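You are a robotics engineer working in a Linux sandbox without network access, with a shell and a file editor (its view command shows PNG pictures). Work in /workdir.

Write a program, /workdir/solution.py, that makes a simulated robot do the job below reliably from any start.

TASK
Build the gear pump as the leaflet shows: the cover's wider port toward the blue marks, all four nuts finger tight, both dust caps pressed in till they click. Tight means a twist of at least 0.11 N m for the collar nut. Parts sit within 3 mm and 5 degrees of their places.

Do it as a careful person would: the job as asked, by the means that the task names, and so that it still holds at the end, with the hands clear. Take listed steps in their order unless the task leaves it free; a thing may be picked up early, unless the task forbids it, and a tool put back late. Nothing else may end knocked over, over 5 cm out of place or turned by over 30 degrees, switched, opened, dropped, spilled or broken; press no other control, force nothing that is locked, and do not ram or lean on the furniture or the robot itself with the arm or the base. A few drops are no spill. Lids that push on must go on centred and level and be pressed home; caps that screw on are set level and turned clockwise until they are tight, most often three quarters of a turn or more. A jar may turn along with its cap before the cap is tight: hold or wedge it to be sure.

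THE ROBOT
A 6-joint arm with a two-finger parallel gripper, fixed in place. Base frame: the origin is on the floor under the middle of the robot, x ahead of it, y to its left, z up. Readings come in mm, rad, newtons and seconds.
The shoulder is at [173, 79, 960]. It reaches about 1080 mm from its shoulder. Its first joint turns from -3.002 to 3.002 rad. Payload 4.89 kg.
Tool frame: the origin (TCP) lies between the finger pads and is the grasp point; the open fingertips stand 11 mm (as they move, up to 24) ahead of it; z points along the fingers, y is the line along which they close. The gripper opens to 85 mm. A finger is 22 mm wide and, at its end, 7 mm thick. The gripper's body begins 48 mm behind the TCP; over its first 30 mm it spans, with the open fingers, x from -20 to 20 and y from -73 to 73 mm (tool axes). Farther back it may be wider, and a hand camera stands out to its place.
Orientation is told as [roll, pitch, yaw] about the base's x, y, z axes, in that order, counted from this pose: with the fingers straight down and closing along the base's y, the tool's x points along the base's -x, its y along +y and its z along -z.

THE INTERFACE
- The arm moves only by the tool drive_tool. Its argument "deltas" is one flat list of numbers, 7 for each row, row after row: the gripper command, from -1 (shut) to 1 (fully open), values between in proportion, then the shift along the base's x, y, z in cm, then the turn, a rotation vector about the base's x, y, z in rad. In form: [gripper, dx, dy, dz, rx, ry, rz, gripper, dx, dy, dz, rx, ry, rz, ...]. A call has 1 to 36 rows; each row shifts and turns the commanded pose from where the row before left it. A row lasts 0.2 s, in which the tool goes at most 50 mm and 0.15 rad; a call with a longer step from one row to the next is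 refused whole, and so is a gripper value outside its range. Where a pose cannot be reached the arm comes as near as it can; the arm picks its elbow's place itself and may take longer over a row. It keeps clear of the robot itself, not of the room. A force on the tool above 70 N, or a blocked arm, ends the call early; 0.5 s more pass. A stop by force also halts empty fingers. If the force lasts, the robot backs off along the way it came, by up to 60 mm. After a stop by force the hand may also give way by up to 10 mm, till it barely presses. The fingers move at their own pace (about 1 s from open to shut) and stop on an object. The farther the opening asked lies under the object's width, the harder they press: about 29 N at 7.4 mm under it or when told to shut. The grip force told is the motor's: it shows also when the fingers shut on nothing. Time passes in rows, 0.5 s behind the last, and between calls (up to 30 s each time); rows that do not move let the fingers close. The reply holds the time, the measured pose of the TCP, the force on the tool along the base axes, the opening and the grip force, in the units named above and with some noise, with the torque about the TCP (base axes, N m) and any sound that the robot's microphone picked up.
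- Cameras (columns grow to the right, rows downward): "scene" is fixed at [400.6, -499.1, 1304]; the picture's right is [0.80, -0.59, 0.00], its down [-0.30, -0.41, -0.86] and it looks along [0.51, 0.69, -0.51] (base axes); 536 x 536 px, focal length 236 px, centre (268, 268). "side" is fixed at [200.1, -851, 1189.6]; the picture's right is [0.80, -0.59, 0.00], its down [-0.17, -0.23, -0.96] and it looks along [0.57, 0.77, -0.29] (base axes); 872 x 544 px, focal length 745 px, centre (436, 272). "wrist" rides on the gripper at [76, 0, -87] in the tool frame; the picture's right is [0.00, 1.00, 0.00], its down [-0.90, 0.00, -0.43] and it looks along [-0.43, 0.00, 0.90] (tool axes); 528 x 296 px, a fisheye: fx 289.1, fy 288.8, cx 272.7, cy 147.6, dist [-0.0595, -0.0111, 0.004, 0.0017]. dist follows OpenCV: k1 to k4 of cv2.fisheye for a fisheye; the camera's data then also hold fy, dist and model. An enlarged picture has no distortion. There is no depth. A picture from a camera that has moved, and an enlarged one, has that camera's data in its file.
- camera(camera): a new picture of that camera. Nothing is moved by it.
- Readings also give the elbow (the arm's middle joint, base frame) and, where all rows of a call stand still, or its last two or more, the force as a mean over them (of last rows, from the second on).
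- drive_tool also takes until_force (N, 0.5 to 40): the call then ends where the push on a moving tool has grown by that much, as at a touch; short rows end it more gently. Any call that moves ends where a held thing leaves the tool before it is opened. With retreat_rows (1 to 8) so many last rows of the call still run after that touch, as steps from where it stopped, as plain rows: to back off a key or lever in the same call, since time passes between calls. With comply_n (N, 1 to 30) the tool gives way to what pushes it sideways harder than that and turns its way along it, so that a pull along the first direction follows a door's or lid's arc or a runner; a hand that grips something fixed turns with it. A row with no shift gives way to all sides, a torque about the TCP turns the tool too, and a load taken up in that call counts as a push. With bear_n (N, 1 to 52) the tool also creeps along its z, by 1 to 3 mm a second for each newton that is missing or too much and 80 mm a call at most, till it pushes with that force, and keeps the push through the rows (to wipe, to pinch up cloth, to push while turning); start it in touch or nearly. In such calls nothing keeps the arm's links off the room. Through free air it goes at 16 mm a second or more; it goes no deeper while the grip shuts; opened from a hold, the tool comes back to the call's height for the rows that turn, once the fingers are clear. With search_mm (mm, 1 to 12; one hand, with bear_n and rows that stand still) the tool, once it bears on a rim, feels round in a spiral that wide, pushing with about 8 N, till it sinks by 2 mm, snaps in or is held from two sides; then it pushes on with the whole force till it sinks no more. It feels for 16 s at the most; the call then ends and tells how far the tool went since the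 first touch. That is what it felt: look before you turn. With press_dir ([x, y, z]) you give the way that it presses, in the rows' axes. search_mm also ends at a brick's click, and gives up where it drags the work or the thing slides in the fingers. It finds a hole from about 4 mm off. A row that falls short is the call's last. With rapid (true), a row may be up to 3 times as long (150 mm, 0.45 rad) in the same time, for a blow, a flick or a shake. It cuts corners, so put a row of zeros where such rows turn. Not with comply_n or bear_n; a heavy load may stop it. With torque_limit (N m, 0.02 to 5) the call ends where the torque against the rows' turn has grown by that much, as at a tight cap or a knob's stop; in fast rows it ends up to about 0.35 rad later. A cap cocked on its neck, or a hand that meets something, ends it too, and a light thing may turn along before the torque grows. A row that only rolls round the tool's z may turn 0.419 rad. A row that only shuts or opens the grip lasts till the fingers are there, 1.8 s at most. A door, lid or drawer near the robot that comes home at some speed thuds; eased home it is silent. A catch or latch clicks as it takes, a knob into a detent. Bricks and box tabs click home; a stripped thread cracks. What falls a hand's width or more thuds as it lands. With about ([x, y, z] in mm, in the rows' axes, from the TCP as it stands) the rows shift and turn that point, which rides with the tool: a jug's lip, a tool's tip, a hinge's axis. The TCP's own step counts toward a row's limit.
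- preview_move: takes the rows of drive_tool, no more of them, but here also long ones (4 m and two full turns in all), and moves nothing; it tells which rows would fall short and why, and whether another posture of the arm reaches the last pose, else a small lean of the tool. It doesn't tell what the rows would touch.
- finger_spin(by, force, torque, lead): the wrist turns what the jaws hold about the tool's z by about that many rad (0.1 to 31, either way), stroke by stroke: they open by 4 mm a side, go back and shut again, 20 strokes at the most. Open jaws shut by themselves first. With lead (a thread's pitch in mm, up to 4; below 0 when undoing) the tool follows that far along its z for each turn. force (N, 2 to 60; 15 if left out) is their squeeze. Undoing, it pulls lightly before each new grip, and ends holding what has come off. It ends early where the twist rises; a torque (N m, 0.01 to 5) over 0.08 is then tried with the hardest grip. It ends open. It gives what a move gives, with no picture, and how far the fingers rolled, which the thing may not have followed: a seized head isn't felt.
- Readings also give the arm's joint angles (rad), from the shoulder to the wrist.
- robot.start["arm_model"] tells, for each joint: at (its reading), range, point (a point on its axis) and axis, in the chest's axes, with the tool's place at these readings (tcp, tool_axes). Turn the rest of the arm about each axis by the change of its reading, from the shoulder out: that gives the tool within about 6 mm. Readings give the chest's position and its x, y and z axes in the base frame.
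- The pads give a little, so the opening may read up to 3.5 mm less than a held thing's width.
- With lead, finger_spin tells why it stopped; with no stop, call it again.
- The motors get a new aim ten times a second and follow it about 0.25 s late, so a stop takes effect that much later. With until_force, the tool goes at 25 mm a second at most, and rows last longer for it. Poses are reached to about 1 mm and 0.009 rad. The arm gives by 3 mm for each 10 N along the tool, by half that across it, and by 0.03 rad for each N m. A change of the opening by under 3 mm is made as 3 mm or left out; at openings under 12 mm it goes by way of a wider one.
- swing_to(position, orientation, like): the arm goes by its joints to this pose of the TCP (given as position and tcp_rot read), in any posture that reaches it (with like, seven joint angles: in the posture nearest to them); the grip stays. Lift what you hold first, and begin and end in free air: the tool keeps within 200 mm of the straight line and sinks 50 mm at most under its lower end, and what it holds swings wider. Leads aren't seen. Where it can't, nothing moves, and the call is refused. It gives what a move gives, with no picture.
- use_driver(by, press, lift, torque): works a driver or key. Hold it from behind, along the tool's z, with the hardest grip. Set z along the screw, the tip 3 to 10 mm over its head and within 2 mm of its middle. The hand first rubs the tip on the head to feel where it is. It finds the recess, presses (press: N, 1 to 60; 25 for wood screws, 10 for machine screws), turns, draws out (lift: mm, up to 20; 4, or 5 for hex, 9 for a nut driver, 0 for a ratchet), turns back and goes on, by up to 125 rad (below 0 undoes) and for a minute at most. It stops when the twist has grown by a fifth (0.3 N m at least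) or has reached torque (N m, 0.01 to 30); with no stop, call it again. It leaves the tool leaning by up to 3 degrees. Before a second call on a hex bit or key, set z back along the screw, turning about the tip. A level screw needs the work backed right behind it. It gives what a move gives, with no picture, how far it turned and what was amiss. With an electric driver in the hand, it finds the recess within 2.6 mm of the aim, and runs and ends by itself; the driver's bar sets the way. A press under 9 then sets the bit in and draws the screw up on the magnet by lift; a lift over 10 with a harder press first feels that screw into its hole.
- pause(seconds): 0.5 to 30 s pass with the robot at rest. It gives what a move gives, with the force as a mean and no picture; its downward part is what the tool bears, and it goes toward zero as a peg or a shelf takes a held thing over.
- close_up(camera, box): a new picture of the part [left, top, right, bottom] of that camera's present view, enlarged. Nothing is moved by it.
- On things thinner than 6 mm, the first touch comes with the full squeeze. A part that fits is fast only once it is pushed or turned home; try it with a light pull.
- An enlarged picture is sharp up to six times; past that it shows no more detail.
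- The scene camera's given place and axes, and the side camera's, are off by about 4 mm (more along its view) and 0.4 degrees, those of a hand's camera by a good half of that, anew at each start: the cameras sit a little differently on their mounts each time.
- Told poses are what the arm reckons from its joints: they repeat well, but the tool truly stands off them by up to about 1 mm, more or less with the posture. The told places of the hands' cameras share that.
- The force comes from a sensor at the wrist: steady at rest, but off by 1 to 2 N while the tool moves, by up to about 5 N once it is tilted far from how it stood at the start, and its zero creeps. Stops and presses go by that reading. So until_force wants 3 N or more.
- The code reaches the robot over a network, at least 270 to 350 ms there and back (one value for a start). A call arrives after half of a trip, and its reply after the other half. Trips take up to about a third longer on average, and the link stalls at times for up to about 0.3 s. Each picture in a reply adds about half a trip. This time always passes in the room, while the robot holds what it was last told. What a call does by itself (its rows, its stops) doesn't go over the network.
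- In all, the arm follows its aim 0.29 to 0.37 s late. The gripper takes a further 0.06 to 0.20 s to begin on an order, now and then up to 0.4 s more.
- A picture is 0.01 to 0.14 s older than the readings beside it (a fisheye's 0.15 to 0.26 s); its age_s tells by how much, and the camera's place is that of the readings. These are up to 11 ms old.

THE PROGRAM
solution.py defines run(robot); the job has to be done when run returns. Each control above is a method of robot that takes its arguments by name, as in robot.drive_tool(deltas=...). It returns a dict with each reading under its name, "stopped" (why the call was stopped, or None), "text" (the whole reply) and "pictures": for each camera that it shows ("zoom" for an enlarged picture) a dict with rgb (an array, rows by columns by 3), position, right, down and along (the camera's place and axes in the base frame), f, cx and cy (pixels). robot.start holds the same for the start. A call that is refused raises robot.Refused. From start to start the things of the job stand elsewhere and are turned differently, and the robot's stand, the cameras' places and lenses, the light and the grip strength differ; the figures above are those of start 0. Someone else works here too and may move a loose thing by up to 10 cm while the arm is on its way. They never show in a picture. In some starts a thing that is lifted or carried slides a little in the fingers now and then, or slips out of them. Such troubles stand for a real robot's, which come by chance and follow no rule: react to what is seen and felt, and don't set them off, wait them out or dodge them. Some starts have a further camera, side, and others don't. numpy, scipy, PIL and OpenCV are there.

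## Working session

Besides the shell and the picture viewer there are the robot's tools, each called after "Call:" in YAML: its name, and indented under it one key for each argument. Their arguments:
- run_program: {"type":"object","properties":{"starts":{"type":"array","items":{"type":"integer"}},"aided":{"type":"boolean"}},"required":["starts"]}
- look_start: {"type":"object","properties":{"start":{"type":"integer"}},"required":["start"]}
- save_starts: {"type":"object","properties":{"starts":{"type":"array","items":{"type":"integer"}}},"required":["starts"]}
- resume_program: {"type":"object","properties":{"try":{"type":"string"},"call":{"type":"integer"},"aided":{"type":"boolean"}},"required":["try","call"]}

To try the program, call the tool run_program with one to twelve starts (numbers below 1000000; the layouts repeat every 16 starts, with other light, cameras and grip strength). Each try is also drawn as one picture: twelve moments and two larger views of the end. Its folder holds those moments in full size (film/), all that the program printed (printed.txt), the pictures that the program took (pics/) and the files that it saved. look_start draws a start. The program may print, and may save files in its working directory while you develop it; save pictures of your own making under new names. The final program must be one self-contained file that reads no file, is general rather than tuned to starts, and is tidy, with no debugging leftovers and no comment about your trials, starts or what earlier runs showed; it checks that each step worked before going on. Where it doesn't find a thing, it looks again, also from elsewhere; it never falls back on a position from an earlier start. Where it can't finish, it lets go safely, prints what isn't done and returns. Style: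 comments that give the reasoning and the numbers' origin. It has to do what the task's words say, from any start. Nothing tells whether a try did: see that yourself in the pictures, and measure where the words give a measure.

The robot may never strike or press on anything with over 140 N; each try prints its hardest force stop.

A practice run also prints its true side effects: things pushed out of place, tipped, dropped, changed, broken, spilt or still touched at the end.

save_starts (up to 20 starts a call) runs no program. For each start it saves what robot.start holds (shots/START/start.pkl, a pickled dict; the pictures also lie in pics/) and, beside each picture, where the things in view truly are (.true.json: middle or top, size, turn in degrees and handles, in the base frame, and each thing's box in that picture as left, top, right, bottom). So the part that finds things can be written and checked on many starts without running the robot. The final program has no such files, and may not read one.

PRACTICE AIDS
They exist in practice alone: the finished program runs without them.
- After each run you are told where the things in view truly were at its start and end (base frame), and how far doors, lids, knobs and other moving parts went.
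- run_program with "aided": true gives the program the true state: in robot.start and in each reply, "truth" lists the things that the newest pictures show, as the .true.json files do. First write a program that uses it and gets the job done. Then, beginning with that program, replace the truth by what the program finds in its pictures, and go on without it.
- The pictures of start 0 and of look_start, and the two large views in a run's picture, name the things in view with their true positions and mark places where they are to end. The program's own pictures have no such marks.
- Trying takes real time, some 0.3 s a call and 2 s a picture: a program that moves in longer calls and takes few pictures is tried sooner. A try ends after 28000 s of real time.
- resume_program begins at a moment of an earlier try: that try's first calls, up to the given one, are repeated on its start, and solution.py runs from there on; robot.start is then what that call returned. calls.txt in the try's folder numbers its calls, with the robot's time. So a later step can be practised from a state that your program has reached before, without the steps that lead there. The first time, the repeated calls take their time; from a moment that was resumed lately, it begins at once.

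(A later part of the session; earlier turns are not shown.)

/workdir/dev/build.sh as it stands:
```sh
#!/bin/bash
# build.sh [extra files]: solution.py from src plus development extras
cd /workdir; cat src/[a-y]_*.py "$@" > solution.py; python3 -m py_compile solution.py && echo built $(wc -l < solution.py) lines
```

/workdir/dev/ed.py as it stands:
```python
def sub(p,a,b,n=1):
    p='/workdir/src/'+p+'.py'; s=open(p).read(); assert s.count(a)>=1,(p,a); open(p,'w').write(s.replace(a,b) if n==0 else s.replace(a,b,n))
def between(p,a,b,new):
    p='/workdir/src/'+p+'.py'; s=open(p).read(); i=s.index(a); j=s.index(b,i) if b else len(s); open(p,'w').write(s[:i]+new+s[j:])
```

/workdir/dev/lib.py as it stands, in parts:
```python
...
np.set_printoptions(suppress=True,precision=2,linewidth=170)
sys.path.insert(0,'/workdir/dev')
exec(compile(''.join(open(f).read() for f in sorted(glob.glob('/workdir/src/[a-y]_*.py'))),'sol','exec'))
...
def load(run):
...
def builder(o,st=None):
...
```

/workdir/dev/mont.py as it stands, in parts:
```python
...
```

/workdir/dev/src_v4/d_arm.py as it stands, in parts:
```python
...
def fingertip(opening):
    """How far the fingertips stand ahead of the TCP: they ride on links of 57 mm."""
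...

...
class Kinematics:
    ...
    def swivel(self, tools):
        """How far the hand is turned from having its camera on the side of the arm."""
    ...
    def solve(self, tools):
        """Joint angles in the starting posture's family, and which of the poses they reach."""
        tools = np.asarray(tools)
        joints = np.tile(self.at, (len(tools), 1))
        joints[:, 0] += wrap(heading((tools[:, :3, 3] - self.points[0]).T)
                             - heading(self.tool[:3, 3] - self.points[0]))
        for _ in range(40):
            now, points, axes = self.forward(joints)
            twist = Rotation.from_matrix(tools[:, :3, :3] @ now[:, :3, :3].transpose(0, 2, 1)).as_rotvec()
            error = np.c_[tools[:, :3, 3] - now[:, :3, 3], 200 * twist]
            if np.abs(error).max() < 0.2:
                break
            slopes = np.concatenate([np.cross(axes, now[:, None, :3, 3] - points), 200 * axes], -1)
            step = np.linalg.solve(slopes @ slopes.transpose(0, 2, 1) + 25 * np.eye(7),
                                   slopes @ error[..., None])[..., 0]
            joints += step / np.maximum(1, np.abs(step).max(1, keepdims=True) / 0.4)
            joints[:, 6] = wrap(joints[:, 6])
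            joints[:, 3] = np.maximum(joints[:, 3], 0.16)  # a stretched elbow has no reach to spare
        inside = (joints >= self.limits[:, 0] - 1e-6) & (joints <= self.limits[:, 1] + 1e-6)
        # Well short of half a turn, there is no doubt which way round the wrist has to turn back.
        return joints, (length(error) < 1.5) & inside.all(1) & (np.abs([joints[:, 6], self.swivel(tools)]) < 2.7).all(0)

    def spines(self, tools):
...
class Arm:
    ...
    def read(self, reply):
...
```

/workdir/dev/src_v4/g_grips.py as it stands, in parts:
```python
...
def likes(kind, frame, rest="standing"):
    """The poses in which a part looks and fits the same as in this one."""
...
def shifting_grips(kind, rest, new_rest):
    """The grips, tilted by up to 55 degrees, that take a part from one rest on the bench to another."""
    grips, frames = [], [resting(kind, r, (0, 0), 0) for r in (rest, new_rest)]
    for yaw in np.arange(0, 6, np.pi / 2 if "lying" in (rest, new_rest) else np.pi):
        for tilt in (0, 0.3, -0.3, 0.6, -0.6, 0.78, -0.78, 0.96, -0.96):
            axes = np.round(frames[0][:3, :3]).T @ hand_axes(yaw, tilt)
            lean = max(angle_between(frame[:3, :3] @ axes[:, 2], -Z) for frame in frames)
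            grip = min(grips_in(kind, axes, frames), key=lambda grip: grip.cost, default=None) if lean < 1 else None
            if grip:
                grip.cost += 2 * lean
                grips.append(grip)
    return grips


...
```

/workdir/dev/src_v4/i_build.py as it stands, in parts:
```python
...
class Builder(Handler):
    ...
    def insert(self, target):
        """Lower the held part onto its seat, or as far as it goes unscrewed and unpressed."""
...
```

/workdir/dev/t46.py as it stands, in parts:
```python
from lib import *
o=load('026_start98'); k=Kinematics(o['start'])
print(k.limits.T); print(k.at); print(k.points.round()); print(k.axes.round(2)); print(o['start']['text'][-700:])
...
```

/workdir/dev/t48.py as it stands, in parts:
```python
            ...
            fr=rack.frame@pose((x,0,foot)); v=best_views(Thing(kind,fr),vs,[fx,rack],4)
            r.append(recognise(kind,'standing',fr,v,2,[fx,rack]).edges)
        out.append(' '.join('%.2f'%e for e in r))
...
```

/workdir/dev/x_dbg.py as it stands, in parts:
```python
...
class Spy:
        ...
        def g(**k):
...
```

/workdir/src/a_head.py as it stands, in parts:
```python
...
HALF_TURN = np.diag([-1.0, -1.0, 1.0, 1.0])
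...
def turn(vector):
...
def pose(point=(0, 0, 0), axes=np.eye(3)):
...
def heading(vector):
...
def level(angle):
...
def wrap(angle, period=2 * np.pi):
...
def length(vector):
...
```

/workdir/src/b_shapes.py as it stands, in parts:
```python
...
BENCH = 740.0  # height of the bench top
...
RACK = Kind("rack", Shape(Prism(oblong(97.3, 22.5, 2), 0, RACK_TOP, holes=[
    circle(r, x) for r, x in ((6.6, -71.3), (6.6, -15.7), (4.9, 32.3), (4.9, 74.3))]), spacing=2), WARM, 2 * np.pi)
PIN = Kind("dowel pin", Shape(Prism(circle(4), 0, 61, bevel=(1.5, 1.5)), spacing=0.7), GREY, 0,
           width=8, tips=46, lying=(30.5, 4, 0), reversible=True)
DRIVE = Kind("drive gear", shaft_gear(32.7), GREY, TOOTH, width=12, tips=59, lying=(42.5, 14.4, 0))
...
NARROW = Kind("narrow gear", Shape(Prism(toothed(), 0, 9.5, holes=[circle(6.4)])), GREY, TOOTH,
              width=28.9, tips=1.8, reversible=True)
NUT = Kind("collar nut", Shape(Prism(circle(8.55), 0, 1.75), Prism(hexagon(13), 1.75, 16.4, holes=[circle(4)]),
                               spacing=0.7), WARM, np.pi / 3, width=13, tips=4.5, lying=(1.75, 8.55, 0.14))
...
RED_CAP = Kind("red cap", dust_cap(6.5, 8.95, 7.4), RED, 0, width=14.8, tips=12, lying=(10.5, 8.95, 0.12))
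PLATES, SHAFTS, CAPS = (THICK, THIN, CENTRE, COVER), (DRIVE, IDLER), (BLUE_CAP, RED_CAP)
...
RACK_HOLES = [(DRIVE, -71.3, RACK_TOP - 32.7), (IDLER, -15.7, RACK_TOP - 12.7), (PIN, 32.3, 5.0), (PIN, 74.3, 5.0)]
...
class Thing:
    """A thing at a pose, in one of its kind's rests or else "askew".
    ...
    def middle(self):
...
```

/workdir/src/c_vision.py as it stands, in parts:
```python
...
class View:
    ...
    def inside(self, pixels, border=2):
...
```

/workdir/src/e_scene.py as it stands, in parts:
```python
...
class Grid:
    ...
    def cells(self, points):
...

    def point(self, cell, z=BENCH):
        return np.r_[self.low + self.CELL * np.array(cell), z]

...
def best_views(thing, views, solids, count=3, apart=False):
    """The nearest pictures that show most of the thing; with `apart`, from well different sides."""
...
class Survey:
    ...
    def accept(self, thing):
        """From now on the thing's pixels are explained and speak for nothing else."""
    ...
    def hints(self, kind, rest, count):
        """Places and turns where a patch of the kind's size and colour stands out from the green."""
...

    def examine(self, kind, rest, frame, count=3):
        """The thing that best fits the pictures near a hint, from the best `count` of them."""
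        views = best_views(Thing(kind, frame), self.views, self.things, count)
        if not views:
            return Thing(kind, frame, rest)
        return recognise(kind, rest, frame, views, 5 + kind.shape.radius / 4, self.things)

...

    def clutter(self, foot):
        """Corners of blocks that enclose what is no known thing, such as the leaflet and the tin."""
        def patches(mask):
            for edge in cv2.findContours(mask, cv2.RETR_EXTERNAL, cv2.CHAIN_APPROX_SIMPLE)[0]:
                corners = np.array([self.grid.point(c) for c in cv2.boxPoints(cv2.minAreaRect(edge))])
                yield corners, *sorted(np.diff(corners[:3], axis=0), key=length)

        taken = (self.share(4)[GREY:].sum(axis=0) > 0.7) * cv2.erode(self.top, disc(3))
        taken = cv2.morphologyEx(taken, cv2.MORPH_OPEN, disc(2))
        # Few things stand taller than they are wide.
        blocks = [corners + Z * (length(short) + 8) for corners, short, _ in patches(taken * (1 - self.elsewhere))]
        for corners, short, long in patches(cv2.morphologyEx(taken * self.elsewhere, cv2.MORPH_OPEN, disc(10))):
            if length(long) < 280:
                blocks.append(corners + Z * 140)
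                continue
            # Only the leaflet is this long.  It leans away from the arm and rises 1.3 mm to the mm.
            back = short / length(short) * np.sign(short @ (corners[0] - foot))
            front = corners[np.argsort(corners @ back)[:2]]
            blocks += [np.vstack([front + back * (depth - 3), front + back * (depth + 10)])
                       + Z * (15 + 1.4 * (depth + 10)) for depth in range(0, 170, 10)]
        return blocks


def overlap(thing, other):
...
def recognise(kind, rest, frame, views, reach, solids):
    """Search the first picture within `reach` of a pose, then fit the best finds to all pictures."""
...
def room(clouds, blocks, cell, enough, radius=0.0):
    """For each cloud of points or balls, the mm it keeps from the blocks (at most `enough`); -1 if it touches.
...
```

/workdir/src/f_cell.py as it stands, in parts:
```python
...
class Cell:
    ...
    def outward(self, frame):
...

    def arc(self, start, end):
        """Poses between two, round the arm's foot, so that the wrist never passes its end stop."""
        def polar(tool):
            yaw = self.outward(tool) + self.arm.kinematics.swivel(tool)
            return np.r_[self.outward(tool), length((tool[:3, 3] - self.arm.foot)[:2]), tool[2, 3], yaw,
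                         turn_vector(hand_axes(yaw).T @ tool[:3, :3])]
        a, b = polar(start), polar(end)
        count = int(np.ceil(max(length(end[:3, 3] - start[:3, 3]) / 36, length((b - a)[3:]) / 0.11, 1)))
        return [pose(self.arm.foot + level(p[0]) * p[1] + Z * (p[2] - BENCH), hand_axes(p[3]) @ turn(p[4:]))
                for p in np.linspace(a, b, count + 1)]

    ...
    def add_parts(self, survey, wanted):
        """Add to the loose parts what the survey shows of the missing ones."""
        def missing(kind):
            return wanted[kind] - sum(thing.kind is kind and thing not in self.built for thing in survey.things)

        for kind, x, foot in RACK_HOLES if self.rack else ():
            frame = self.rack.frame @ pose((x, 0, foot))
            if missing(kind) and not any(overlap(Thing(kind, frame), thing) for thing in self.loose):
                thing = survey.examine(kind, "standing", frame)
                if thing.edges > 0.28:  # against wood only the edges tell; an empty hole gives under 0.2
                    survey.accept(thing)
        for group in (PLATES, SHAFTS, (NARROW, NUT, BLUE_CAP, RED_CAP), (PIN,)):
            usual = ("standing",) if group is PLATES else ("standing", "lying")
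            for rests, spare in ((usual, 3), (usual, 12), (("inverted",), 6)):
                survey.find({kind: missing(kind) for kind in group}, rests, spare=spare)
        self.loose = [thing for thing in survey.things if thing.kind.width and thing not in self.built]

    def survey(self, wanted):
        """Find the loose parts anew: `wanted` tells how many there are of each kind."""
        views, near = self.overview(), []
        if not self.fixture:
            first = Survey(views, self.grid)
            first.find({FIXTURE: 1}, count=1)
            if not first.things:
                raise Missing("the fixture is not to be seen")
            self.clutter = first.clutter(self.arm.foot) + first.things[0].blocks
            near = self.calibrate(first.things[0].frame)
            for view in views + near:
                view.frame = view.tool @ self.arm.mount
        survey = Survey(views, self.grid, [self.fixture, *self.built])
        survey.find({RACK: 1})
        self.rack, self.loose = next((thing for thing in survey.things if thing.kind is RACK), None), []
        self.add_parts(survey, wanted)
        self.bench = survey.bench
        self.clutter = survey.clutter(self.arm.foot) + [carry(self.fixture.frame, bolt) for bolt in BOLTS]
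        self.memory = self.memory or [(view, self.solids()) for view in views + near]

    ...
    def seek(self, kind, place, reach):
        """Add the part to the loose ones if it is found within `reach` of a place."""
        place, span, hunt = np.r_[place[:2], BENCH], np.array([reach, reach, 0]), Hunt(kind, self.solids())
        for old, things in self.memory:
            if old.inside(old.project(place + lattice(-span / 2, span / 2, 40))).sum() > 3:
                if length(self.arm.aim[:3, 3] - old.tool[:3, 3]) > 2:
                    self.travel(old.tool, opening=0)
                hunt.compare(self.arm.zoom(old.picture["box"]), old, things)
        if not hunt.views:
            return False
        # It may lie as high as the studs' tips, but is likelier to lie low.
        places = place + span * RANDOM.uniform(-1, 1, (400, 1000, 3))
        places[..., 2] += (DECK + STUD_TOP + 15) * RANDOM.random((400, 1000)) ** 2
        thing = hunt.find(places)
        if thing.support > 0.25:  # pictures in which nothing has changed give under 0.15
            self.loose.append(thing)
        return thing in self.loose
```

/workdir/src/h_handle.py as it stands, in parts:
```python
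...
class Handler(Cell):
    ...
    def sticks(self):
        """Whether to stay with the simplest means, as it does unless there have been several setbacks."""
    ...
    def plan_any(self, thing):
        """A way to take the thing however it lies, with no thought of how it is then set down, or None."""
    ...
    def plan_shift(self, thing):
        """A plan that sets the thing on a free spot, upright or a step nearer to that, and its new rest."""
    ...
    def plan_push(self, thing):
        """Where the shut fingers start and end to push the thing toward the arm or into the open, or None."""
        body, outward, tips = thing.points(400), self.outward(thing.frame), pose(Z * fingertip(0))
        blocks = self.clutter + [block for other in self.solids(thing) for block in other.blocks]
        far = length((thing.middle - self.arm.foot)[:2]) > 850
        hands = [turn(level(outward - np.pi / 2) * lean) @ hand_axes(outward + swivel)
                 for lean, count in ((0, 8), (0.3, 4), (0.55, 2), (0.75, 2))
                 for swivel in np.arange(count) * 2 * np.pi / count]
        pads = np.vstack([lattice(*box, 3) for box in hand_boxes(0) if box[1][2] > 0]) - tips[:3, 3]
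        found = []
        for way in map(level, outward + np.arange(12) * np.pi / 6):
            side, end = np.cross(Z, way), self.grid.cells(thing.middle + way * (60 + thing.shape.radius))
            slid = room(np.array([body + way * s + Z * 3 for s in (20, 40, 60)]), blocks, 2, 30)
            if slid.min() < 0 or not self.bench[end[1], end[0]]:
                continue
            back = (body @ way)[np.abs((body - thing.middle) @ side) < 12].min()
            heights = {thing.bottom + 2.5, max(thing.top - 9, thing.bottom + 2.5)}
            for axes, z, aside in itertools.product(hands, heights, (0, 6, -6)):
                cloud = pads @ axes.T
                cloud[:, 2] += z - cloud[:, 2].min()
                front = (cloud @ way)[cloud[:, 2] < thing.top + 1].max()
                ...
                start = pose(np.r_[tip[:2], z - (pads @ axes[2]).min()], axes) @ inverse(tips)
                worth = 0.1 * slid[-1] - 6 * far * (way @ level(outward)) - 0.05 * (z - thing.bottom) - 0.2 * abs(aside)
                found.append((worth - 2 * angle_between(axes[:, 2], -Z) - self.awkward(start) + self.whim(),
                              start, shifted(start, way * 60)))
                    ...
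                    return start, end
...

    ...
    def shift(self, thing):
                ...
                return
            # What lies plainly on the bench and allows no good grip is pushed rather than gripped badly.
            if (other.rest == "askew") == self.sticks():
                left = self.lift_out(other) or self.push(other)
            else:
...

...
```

```bash
cd /workdir; cat > /tmp/e.py <<'EOF'
import sys; sys.path.insert(0,'/workdir/dev')
from ed import *
between('e_scene','''    def examine(self, kind, rest, frame, count=3):''','''    def clutter(self, foot):''','''    def examine(self, kind, rest, frame, count, reach):
        """The thing that best fits the best `count` pictures within `reach` of a pose."""
        views = best_views(Thing(kind, frame), self.views, self.things, count)
        return recognise(kind, rest, frame, views, reach, self.things) if views else Thing(kind, frame, rest)

    def find(self, wanted, rests=("standing",), count=3, spare=3):
        """Accept the best fitting things, up to the wanted number of each kind, from `spare` hints more."""
        found = [self.examine(kind, rest, frame, count, 5 + kind.shape.radius / 4)
                 for kind, number in wanted.items() if number
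                 for rest in rests if rest in kind.rests for frame in self.hints(kind, rest, number + spare)]
        for thing in sorted(found, key=lambda thing: -thing.support):
            if thing.support > 0.45 and wanted[thing.kind] and self.grid.read(self.bench, thing.middle):
                if not any(overlap(thing, other) for other in self.things):
                    wanted = {**wanted, thing.kind: wanted[thing.kind] - 1}
                    self.accept(thing)

    def racked(self, rack):
        """The things that stand in the rack.  They tell which way round it is, as its outline does not."""
        ways = []
        for _ in range(2):
            rack.frame = rack.frame @ HALF_TURN
            ways.append((rack.frame, [self.examine(kind, "standing", rack.frame @ pose((x, 0, foot)), 4, 2)
                                      for kind, x, foot in RACK_HOLES]))
        rack.frame, things = max(ways, key=lambda way: sum(thing.edges for thing in way[1]))
        return [thing for thing in things if thing.edges > 0.28]  # against wood, colours tell nothing

''')
sub('e_scene','''    def point(self, cell, z=BENCH):''','''    def read(self, image, point):
        return image[tuple(self.cells(point)[::-1])]

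    def point(self, cell, z=BENCH):''')
between('f_cell','''        for kind, x, foot in RACK_HOLES if self.rack else ():''','''            for rests, spare in''','''        for thing in survey.racked(self.rack) if self.rack else ():
            if missing(thing.kind):
                survey.accept(thing)
        for group, usual in ((PLATES, ("standing",)), (SHAFTS, ("standing", "lying")),
                             ((NARROW, NUT, *CAPS), ("standing", "lying")), ((PIN,), ("lying",))):
''')
sub('f_cell','''        self.rack, self.loose = next((thing for thing in survey.things if thing.kind is RACK), None), []
''','''        self.rack = next((thing for thing in survey.things if thing.kind is RACK), None)
''')
sub('f_cell','''        if thing.support > 0.25:  # pictures in which nothing has changed give under 0.15
''','''        # Pictures in which nothing has changed give under 0.15.
        if thing.support > 0.25 and self.grid.read(self.bench, thing.middle):
''')
sub('h_handle','''            side, end = np.cross(Z, way), self.grid.cells(thing.middle + way * (60 + thing.shape.radius))
''','''            side, end = np.cross(Z, way), thing.middle + way * (60 + thing.shape.radius)
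''')
sub('h_handle','''            if slid.min() < 0 or not self.bench[end[1], end[0]]:
''','''            if slid.min() < 0 or not self.grid.read(self.bench, end) or out + 200 * way @ level(outward) > 950:
''')
sub('h_handle','''        far = length((thing.middle - self.arm.foot)[:2]) > 850
''','''        out = length((thing.middle - self.arm.foot)[:2])  # the fingers reach 920 mm straight down
        far = out > 850
''')
sub('d_arm','''        inside = (joints >= self.limits[:, 0] - 1e-6) & (joints <= self.limits[:, 1] + 1e-6)
        # Well short of half a turn, there is no doubt which way round the wrist has to turn back.
        return joints, (length(error) < 1.5) & inside.all(1) & (np.abs([joints[:, 6], self.swivel(tools)]) < 2.7).all(0)
''','''        spare = np.minimum(joints - self.limits[:, 0], self.limits[:, 1] - joints)
        return joints, (length(error) < 1.5) & (spare.min(axis=1) > -1e-6) & (spare[:, 6] > 0.07)
''')
sub('f_cell','''            yaw = self.outward(tool) + self.arm.kinematics.swivel(tool)
''','''            joints = self.arm.kinematics.solve([tool])[0][0]
            wound = joints[0] - joints[6]  # about the hand's yaw, but it also tells which way round
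            yaw = wound + wrap(heading(tool[:3, 1]) - np.pi / 2 - wound)
''')
EOF
python3 /tmp/e.py; cat > dev/t49.py <<'EOF'
from lib import *
o=load('026_start98'); st=o['states'][12]; c=builder(o,st)
t=max([t for t in c.loose if t.kind is NUT],key=lambda t:t.middle[0]); print(t.middle,heading(t.frame[:3,0]))
for yaw in np.arange(0,1.05,0.1):
    u=Thing(NUT,t.frame@pose(axes=turn(Z*yaw))); c.loose[c.loose.index(t)]=u
    p,rest=c.plan_shift(u); c.loose[c.loose.index(u)]=t
    print('%.1f'%yaw,p and (round(p.grip.cost,1),p.gap,(p.source@p.grip.frame)[:3,2],c.arm.kinematics.solve([p.source@p.grip.frame,p.target@p.grip.frame])[0][:,6]))
print([(round(g.cost,1),g.frame[:3,2].round(2).tolist(),g.width.round(1)) for g in shifting_grips(NUT,'standing','standing')])
EOF
python3 dev/t49.py
```

```text
[1050.51 -374.43  748.32] 0.18245567876043353
0.0 None
0.1 None
0.2 (np.float64(1.7), 5, array([ 0.55, -0.43, -0.71]), array([ 0.15, -0.18]))
0.3 (np.float64(1.7), 5, array([ 0.59, -0.38, -0.71]), array([ 0.07, -0.18]))
0.4 (np.float64(1.7), 5, array([ 0.63, -0.32, -0.71]), array([-0.02, -0.18]))
0.5 (np.float64(1.7), 5, array([ 0.66, -0.25, -0.71]), array([-0.11, -0.18]))
0.6 (np.float64(1.7), 5, array([ 0.68, -0.18, -0.71]), array([-0.19, -0.18]))
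0.7 (np.float64(1.7), 5, array([ 0.69, -0.12, -0.71]), array([-0.28, -0.18]))
0.8 (np.float64(1.7), 5, array([ 0.7 , -0.05, -0.71]), array([-0.38, -0.18]))
0.9 (np.float64(1.7), 5, array([ 0.7 ,  0.02, -0.71]), array([-0.47, -0.18]))
1.0 None
[(np.float64(0.1), [0.0, 0.0, -1.0], np.float64(13.0)), (np.float64(0.7), [0.3, 0.0, -0.96], np.float64(13.0)), (np.float64(0.7), [-0.3, 0.0, -0.96], np.float64(13.0)), (np.float64(1.3), [0.56, 0.0, -0.83], np.float64(13.0)), (np.float64(1.3), [-0.56, 0.0, -0.83], np.float64(13.0)), (np.float64(1.7), [0.7, 0.0, -0.71], np.float64(13.0)), (np.float64(1.7), [-0.7, 0.0, -0.71], np.float64(13.0)), (np.float64(2.0), [0.82, 0.0, -0.57], np.float64(13.0)), (np.float64(2.0), [-0.82, 0.0, -0.57], np.float64(13.0)), (np.float64(0.1), [0.0, 0.0, -1.0], np.float64(13.0)), (np.float64(0.7), [-0.3, 0.0, -0.96], np.float64(13.0)), (np.float64(0.7), [0.3, -0.0, -0.96], np.float64(13.0)), (np.float64(1.3), [-0.56, 0.0, -0.83], np.float64(13.0)), (np.float64(1.3), [0.56, -0.0, -0.83], np.float64(13.0)), (np.float64(1.7), [-0.7, 0.0, -0.71], np.float64(13.0)), (np.float64(1.7), [0.7, -0.0, -0.71], np.float64(13.0)), (np.float64(2.0), [-0.82, 0.0, -0.57], np.float64(13.0)), (np.float64(2.0), [0.82, -0.0, -0.57], np.float64(13.0))]
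```

```bash
cd /workdir; cat > /tmp/e.py <<'EOF'
import sys; sys.path.insert(0,'/workdir/dev')
from ed import *
sub('g_grips','''    for yaw in np.arange(0, 6, np.pi / 2 if "lying" in (rest, new_rest) else np.pi):
''','''    for yaw in np.arange(4) * np.pi / 2:
''')
sub('g_grips','''                grip.cost += 2 * lean
''','''                grip.cost += 2 * lean + (kind is NUT and 14 < grip.width < 16)  # on its corners a nut may roll
''')
EOF
python3 /tmp/e.py; cat >> dev/t49.py <<'EOF'
for g in shifting_grips(NUT,'standing','standing'):
    if abs(g.frame[2,2])<0.75:
        tools=np.array([f@g.frame for f in likes(NUT,t.frame)]); print(g.frame[:3,2],g.width.round(),(g.frame@pose(Z*fingertip(g.width)))[:3,3],c.room(tools,g.width+5,[t]))
cap=[t for t in builder(o,o['states'][0]).loose if t.kind is RED_CAP][0]; c=builder(o,o['states'][0]); c.loose=[t for t in c.loose if t.kind is not PIN]; cap=[t for t in c.loose if t.kind is RED_CAP][0]
p,rest=c.plan_shift(cap); print(cap.middle,p and (p.grip.cost,(p.source@p.grip.frame)[:3,2]))
for g in shifting_grips(RED_CAP,'standing','standing')[:9]:
    tools=np.array([f@g.frame for f in likes(RED_CAP,cap.frame)]); print(g.frame[:3,2],g.width.round(),(g.frame@pose(Z*fingertip(g.width)))[:3,3],c.room(tools,g.width+5,[cap]).astype(int))
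EOF
python3 dev/t49.py
```

```text
[1050.51 -374.43  748.32] 0.18245567876043353
0.0 (np.float64(2.6), 5, array([ 0.66, -0.24, -0.71]), array([-0.13, -0.17]))
0.1 (np.float64(2.6), 5, array([ 0.68, -0.17, -0.71]), array([-0.21, -0.17]))
0.2 (np.float64(1.7), 5, array([ 0.55, -0.43, -0.71]), array([ 0.15, -0.18]))
0.3 (np.float64(1.7), 5, array([ 0.59, -0.38, -0.71]), array([ 0.07, -0.18]))
0.4 (np.float64(1.7), 5, array([ 0.63, -0.32, -0.71]), array([-0.02, -0.18]))
0.5 (np.float64(1.7), 5, array([ 0.66, -0.25, -0.71]), array([-0.11, -0.18]))
0.6 (np.float64(1.7), 5, array([ 0.68, -0.18, -0.71]), array([-0.19, -0.18]))
0.7 (np.float64(1.7), 5, array([ 0.69, -0.12, -0.71]), array([-0.28, -0.18]))
0.8 (np.float64(1.7), 5, array([ 0.7 , -0.05, -0.71]), array([-0.38, -0.18]))
0.9 (np.float64(1.7), 5, array([ 0.7 ,  0.02, -0.71]), array([-0.47, -0.18]))
1.0 (np.float64(2.6), 5, array([ 0.65, -0.27, -0.71]), array([-0.09, -0.17]))
[(np.float64(0.1), [0.0, 0.0, -1.0], np.float64(13.0)), (np.float64(0.7), [0.3, 0.0, -0.96], np.float64(13.0)), (np.float64(0.7), [-0.3, 0.0, -0.96], np.float64(13.0)), (np.float64(1.3), [0.56, 0.0, -0.83], np.float64(13.0)), (np.float64(1.3), [-0.56, 0.0, -0.83], np.float64(13.0)), (np.float64(1.7), [0.7, 0.0, -0.71], np.float64(13.0)), (np.float64(1.7), [-0.7, 0.0, -0.71], np.float64(13.0)), (np.float64(2.0), [0.82, 0.0, -0.57], np.float64(13.0)), (np.float64(2.0), [-0.82, 0.0, -0.57], np.float64(13.0)), (np.float64(1.1), [0.0, 0.0, -1.0], np.float64(14.8)), (np.float64(1.7), [0.0, 0.3, -0.96], np.float64(14.8)), (np.float64(1.7), [-0.0, -0.3, -0.96], np.float64(14.8)), (np.float64(2.3), [0.0, 0.56, -0.83], np.float64(14.8)), (np.float64(2.3), [-0.0, -0.56, -0.83], np.float64(14.8)), (np.float64(2.6), [0.0, 0.7, -0.71], np.float64(14.8)), (np.float64(2.6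), [-0.0, -0.7, -0.71], np.float64(14.8)), (np.float64(3.0), [0.0, 0.82, -0.57], np.float64(14.8)), (np.float64(3.0), [-0.0, -0.82, -0.57], np.float64(14.8)), (np.float64(0.1), [0.0, 0.0, -1.0], np.float64(13.0)), (np.float64(0.7), [-0.3, 0.0, -0.96], np.float64(13.0)), (np.float64(0.7), [0.3, -0.0, -0.96], np.float64(13.0)), (np.float64(1.3), [-0.56, 0.0, -0.83], np.float64(13.0)), (np.float64(1.3), [0.56, -0.0, -0.83], np.float64(13.0)), (np.float64(1.7), [-0.7, 0.0, -0.71], np.float64(13.0)), (np.float64(1.7), [0.7, -0.0, -0.71], np.float64(13.0)), (np.float64(2.0), [-0.82, 0.0, -0.57], np.float64(13.0)), (np.float64(2.0), [0.82, -0.0, -0.57], np.float64(13.0)), (np.float64(1.1), [0.0, 0.0, -1.0], np.float64(14.8)), (np.float64(1.7), [-0.0, -0.3, -0.96], np.float64(14.8)), (np.float64(1.7), [0.0, 0.3, -0.96], np.float64(14.8)), (np.float64(2.3), [-0.0, -0.56, -0.83], np.float64(14.8)), (np.float64(2.3), [0.0, 0.56, -0.83], np.float64(14.8)), (np.float64(2.6), [-0.0, -0.7, -0.71], np.float64(14.8)), (np.float64(2.6), [0.0, 0.7, -0.71], np.float64(14.8)), (np.float64(3.0), [-0.0, -0.82, -0.57], np.float64(14.8)), (np.float64(3.0), [0.0, 0.82, -0.57], np.float64(14.8))]
[ 0.7   0.   -0.71] 13.0 [ 7.26  0.   10.48] [-2. -2. -2. -2. -2. -2.]
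[-0.7   0.   -0.71] 13.0 [-6.66  0.   10.59] [-2. -2. -2. -2. -2. -2.]
[ 0.82  0.   -0.57] 13.0 [ 8.31  0.   11.78] [-1. -2. -2. -2. -2. -2.]
[-0.82  0.   -0.57] 13.0 [-8.27  0.   11.73] [-2. -2. -2.  0. -2. -2.]
[ 0.    0.7  -0.71] 15.0 [ 0.    7.61 10.66] [-2. -2. -2. -2.  8. -2.]
[-0.   -0.7  -0.71] 15.0 [-0.   -8.15 10.5 ] [-2. -2. -2. -2. -2. -2.]
[ 0.    0.82 -0.57] 15.0 [ 0.    6.97 12.1 ] [-2. -2. -2. -2. -1. -2.]
[-0.   -0.82 -0.57] 15.0 [-0.   -6.94 12.06] [-2. -2. -2. -2. -2. -2.]
[-0.7   0.   -0.71] 13.0 [-6.55  0.   10.49] [-2. -2. -2. -2. -2. -2.]
[ 0.7  -0.   -0.71] 13.0 [ 6.66 -0.   10.59] [-2. -2. -2. -2. -2. -2.]
[-0.82  0.   -0.57] 13.0 [-8.31  0.   11.78] [-2. -2. -2. -1. -2. -2.]
[ 0.82 -0.   -0.57] 13.0 [ 7.17 -0.   11.9 ] [ 0. -2. -2. -2. -2. -2.]
[-0.   -0.7  -0.71] 15.0 [-0.   -7.61 10.66] [-2.  8. -2. -2. -2. -2.]
[ 0.    0.7  -0.71] 15.0 [ 0.    8.15 10.5 ] [-2. -2. -2. -2. -2. -2.]
[-0.   -0.82 -0.57] 15.0 [-0.   -6.97 12.1 ] [-2. -1. -2. -2. -2. -2.]
[ 0.    0.82 -0.57] 15.0 [ 0.    6.94 12.06] [-2. -2. -2. -2. -2. -2.]
[1058.21 -224.19  748.76] None
[ 0.  0. -1.] 15.0 [ 0.19 -0.   11.4 ] [-2 -2 -2 -2 -2 -2 -2 -2 -2 -2 -2 -2 -2 -2 -2 -2 -2 -2 -2 -2 -2 -2 -2 -2]
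[ 0.3   0.   -0.96] 15.0 [ 1.13 -0.   13.5 ] [-2 -2 -2 -2 -2 -2 -2 -2 -2 -2 -2 -2 -2 -2 -2 -2 -2 -2 -2 -2 -2 -2 -2 -2]
[-0.3   0.   -0.96] 15.0 [-0.8  -0.   13.39] [-2 -2 -2 -2 -2 -2 -2 -2 -2 -2 -2 -2 -2 -2 -2 -2 -2 -2 -2 -2 -2 -2 -2 -2]
[ 0.56  0.   -0.83] 15.0 [ 8.16 -0.   17.78] [-2 -2 -2 -2 -2 -2 -2 -2 -2 -2 -2 -2 -2 -2 -2 -2 -2 -2 -2 -2 -2 -2 -2 -2]
[-0.56  0.   -0.83] 15.0 [-8.16 -0.   17.78] [-2 -2 -2 -2 -2 -2 -2 -2 -2 -2 -2 -2 -2 -2 -2 -2 -2 -2 -2 -2 -2 -2 -2 -2]
[ 0.7   0.   -0.71] 15.0 [ 7.27 -0.   19.11] [-2 -2 -2 -2 -2 -2 -2 -2 -2 -2 -2 -2 -2 -2 -2 -2 -2 -2 -2 -2 -2 -2 -2 -2]
[-0.7   0.   -0.71] 15.0 [-7.62 -0.   19.46] [-2 -2 -2 -2 -2 -2 -2 -2 -2 -2 -2 -2 -2 -2 -2 -2 -2 -2 -2 -2 -2 -2 -2 -2]
[ 0.82  0.   -0.57] 15.0 [ 7.53 -0.   20.66] [-2 -2 -2 -2 -2 -2 -2 -2 -2 -2 -2 -2 -2 -2 -2 -2 -2 -2 -2 -2 -2 -2 -2 -2]
[-0.82  0.   -0.57] 15.0 [-7.02 -0.   20.8 ] [-2 -2 -2 -2 -2 -2 -2 -2 -2 -2 -2 -2 -2 -2 -2 -2 -2 -2 -2 -2 -2 -2 -2 -2]
```

```bash
cd /workdir; cat > dev/t50.py <<'EOF'
from lib import *
o=load('026_start98'); c=builder(o,o['states'][0]); print([(t.kind.name,t.middle.round().tolist()) for t in c.loose if length(t.middle[:2]-(1058,-224))<120])
c.loose=[t for t in c.loose if t.kind not in (PIN,DRIVE)]; cap=[t for t in c.loose if t.kind is RED_CAP][0]
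print(cap.rest,cap.frame[:3,2],'outward',level(c.outward(cap.frame)))
p,rest=c.plan_shift(cap); print(cap.middle,p and (p.grip.cost,(p.source@p.grip.frame)[:3,2]))
for new in ('standing','lying'):
  for g in shifting_grips(RED_CAP,'lying',new):
    tools=np.array([f@g.frame for f in likes(RED_CAP,cap.frame,'lying')]); print(new,tools[0][:3,2],g.width.round(),c.room(tools,g.width+5,[cap]).astype(int))
p=c.plan_any(cap); print(p and (p.grip.cost,p.grip.width,(p.source@p.grip.frame)[:3,2]))
print(c.plan_push(cap))
EOF
python3 dev/t50.py; python3 dev/t36.py 2
```

```text
[('drive gear', [990.0, -201.0, 780.0]), ('red cap', [1058.0, -224.0, 749.0]), ('dowel pin', [1111.0, -250.0, 770.0])]
lying [ 0.54 -0.83 -0.12] outward [ 0.98 -0.21  0.  ]
[1058.21 -224.19  748.76] None
standing [-0.36  0.55 -0.75] 15.0 [-2]
standing [-0.43  0.66 -0.62] 15.0 [-2]
standing [-0.36  0.55 -0.75] 15.0 [-2]
standing [-0.43  0.66 -0.62] 15.0 [-2]
lying [-0.07  0.1  -0.99] 15.0 [-2]
lying [ 0.1  -0.15 -0.98] 15.0 [-2]
lying [-0.22  0.34 -0.91] 13.0 [-2]
lying [ 0.25 -0.39 -0.89] 15.0 [-2]
lying [-0.36  0.55 -0.75] 18.0 [-2]
lying [ 0.34 -0.51 -0.79] 15.0 [-2]
lying [-0.43  0.66 -0.62] 15.0 [-2]
lying [ 0.41 -0.62 -0.67] 18.0 [-1]
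lying [-0.07  0.1  -0.99] 22.0 [-2]
lying [ 0.18  0.26 -0.95] 22.0 [-2]
lying [-0.31 -0.07 -0.95] 22.0 [-2]
lying [ 0.42  0.39 -0.82] 22.0 [-2]
lying [-0.53 -0.23 -0.82] 22.0 [-2]
lying [ 0.54  0.46 -0.71] 22.0 [-2]
lying [-0.64 -0.31 -0.71] 22.0 [-2]
lying [ 0.65  0.51 -0.57] 22.0 [-2]
lying [-0.72 -0.39 -0.57] 22.0 [-2]
lying [-0.07  0.1  -0.99] 15.0 [-2]
lying [-0.22  0.34 -0.91] 15.0 [-2]
lying [ 0.1  -0.15 -0.98] 15.0 [-2]
lying [-0.36  0.55 -0.75] 18.0 [-2]
lying [ 0.25 -0.39 -0.89] 15.0 [-2]
lying [-0.43  0.66 -0.62] 15.0 [-2]
lying [ 0.34 -0.51 -0.79] 15.0 [-2]
lying [ 0.41 -0.62 -0.67] 18.0 [-1]
lying [-0.07  0.1  -0.99] 22.0 [-2]
lying [-0.31 -0.07 -0.95] 22.0 [-2]
lying [ 0.18  0.26 -0.95] 22.0 [-2]
lying [-0.53 -0.23 -0.82] 22.0 [-2]
lying [ 0.42  0.39 -0.82] 22.0 [-2]
lying [-0.64 -0.31 -0.71] 22.0 [-2]
lying [ 0.54  0.46 -0.71] 22.0 [-2]
lying [-0.72 -0.39 -0.57] 22.0 [-2]
lying [ 0.65  0.51 -0.57] 22.0 [-2]
(np.float64(2.5141960365276637), np.float64(22.25), array([ 0.62,  0.49, -0.62]))
(array([[  -0.83,    0.21,    0.51, 1056.8 ],
       [   0.18,    0.98,   -0.11, -256.02],
       [  -0.52,    0.  ,   -0.85,  775.57],
       [   0.  ,    0.  ,    0.  ,    1.  ]]), array([[  -0.83,    0.21,    0.51, 1038.48],
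       [   0.18,    0.98,   -0.11, -198.88],
       [  -0.52,    0.  ,   -0.85,  775.57],
       [   0.  ,    0.  ,    0.  ,    1.  ]]))
2 drive gear: shift(sta>sta 0.7); collar nut: shift(sta>sta 2.6); blue cap: c2.3/g5; red cap: shift(lyi>lyi 2.1) shift(lyi>sta 4.1)
```

```bash
cd /workdir; cat > /tmp/e.py <<'EOF'
import sys; sys.path.insert(0,'/workdir/dev')
from ed import *
sub('h_handle','''            # What lies plainly on the bench and allows no good grip is pushed rather than gripped badly.
            if (other.rest == "askew") == self.sticks():
''','''            # What lies plainly on the bench is pushed rather than gripped badly, if the fingers get behind it.
            if (other.rest == "askew" or self.distance(other) > 980) == self.sticks():
''')
sub('h_handle','''        out = length((thing.middle - self.arm.foot)[:2])  # the fingers reach 920 mm straight down
        far = out > 850
''','''        out = self.distance(thing)
''')
sub('h_handle','''                worth = 0.1 * slid[-1] - 6 * far * (way @ level(outward)) - 0.05 * (z - thing.bottom) - 0.2 * abs(aside)
''','''                worth = 0.1 * slid[-1] - 6 * (out > 850) * away - 0.05 * (z - thing.bottom) - 0.2 * abs(aside)
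''')
sub('h_handle','''            side, end = np.cross(Z, way), thing.middle + way * (60 + thing.shape.radius)
''','''            side, away, end = np.cross(Z, way), way @ level(outward), thing.middle + way * (60 + thing.shape.radius)
''')
sub('h_handle','''out + 200 * way @ level(outward) > 950:''','''out + 200 * away > 950:''')
sub('f_cell','''    def arc(self, start, end):''','''    def distance(self, thing):
        """From the arm's foot.  Straight down the fingers reach 920 mm, and leaning 1080 mm."""
        return length((thing.middle - self.arm.foot)[:2])

    def arc(self, start, end):''')
EOF
python3 /tmp/e.py; python3 dev/t36.py; python3 dev/t44.py 026_start98 026_start96; dev/build.sh dev/x_dbg.py dev/e9.py
```

```text
0 thin housing: push; collar nut: shift(sta>sta 0.7); red cap: shift(lyi>lyi 0.3) shift(lyi>sta 4.1)
1 red cap: shift(lyi>lyi 0.7) shift(lyi>sta 4.1)
2 drive gear: shift(sta>sta 0.7); collar nut: shift(sta>sta 2.6); blue cap: c2.3/g5; red cap: shift(lyi>lyi 2.1) shift(lyi>sta 4.1)
3 red cap: shift(lyi>lyi 0.3) shift(lyi>sta 4.1)
4 red cap: shift(lyi>lyi 0.8) shift(lyi>sta 4.1)
5 drive gear: shift(lyi>sta 2.1); red cap: shift(lyi>lyi 0.4) shift(lyi>sta 4.1)
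6 cover: push shift(sta>sta 1.5); red cap: shift(lyi>lyi 0.3) shift(lyi>sta 4.1)
7 narrow gear: shift(sta>sta 2.3); collar nut: shift(sta>sta 0.7); red cap: shift(lyi>lyi 0.3) shift(lyi>sta 4.1)
8 red cap: shift(lyi>sta 4.1)
9 thin housing: shift(sta>sta 1.6); collar nut: shift(sta>sta 0.7); red cap: shift(lyi>sta 5.4)
10 narrow gear: shift(sta>sta 1.3); cover: shift(sta>sta 1.5); collar nut: shift(sta>sta 0.7); red cap: shift(lyi>sta 4.1)
11 red cap: shift(lyi>sta 5.4)
12 collar nut: shift(sta>sta 2.0); collar nut: shift(sta>sta 1.3); red cap: shift(lyi>sta 4.1)
13 collar nut: shift(sta>sta 2.3); red cap: shift(lyi>sta 5.4)
14 drive gear: shift(lyi>lyi 0.1) shift(lyi>sta 1.7); cover: push shift(sta>sta 0.7); red cap: shift(lyi>lyi 4.8) shift(lyi>sta 4.1)
15 red cap: shift(lyi>sta 4.1)
026_start98 t 33 fixture 1.57 missing [] false []
026_start96 t 41 fixture 1.58 missing [] false []
built 2140 lines
```

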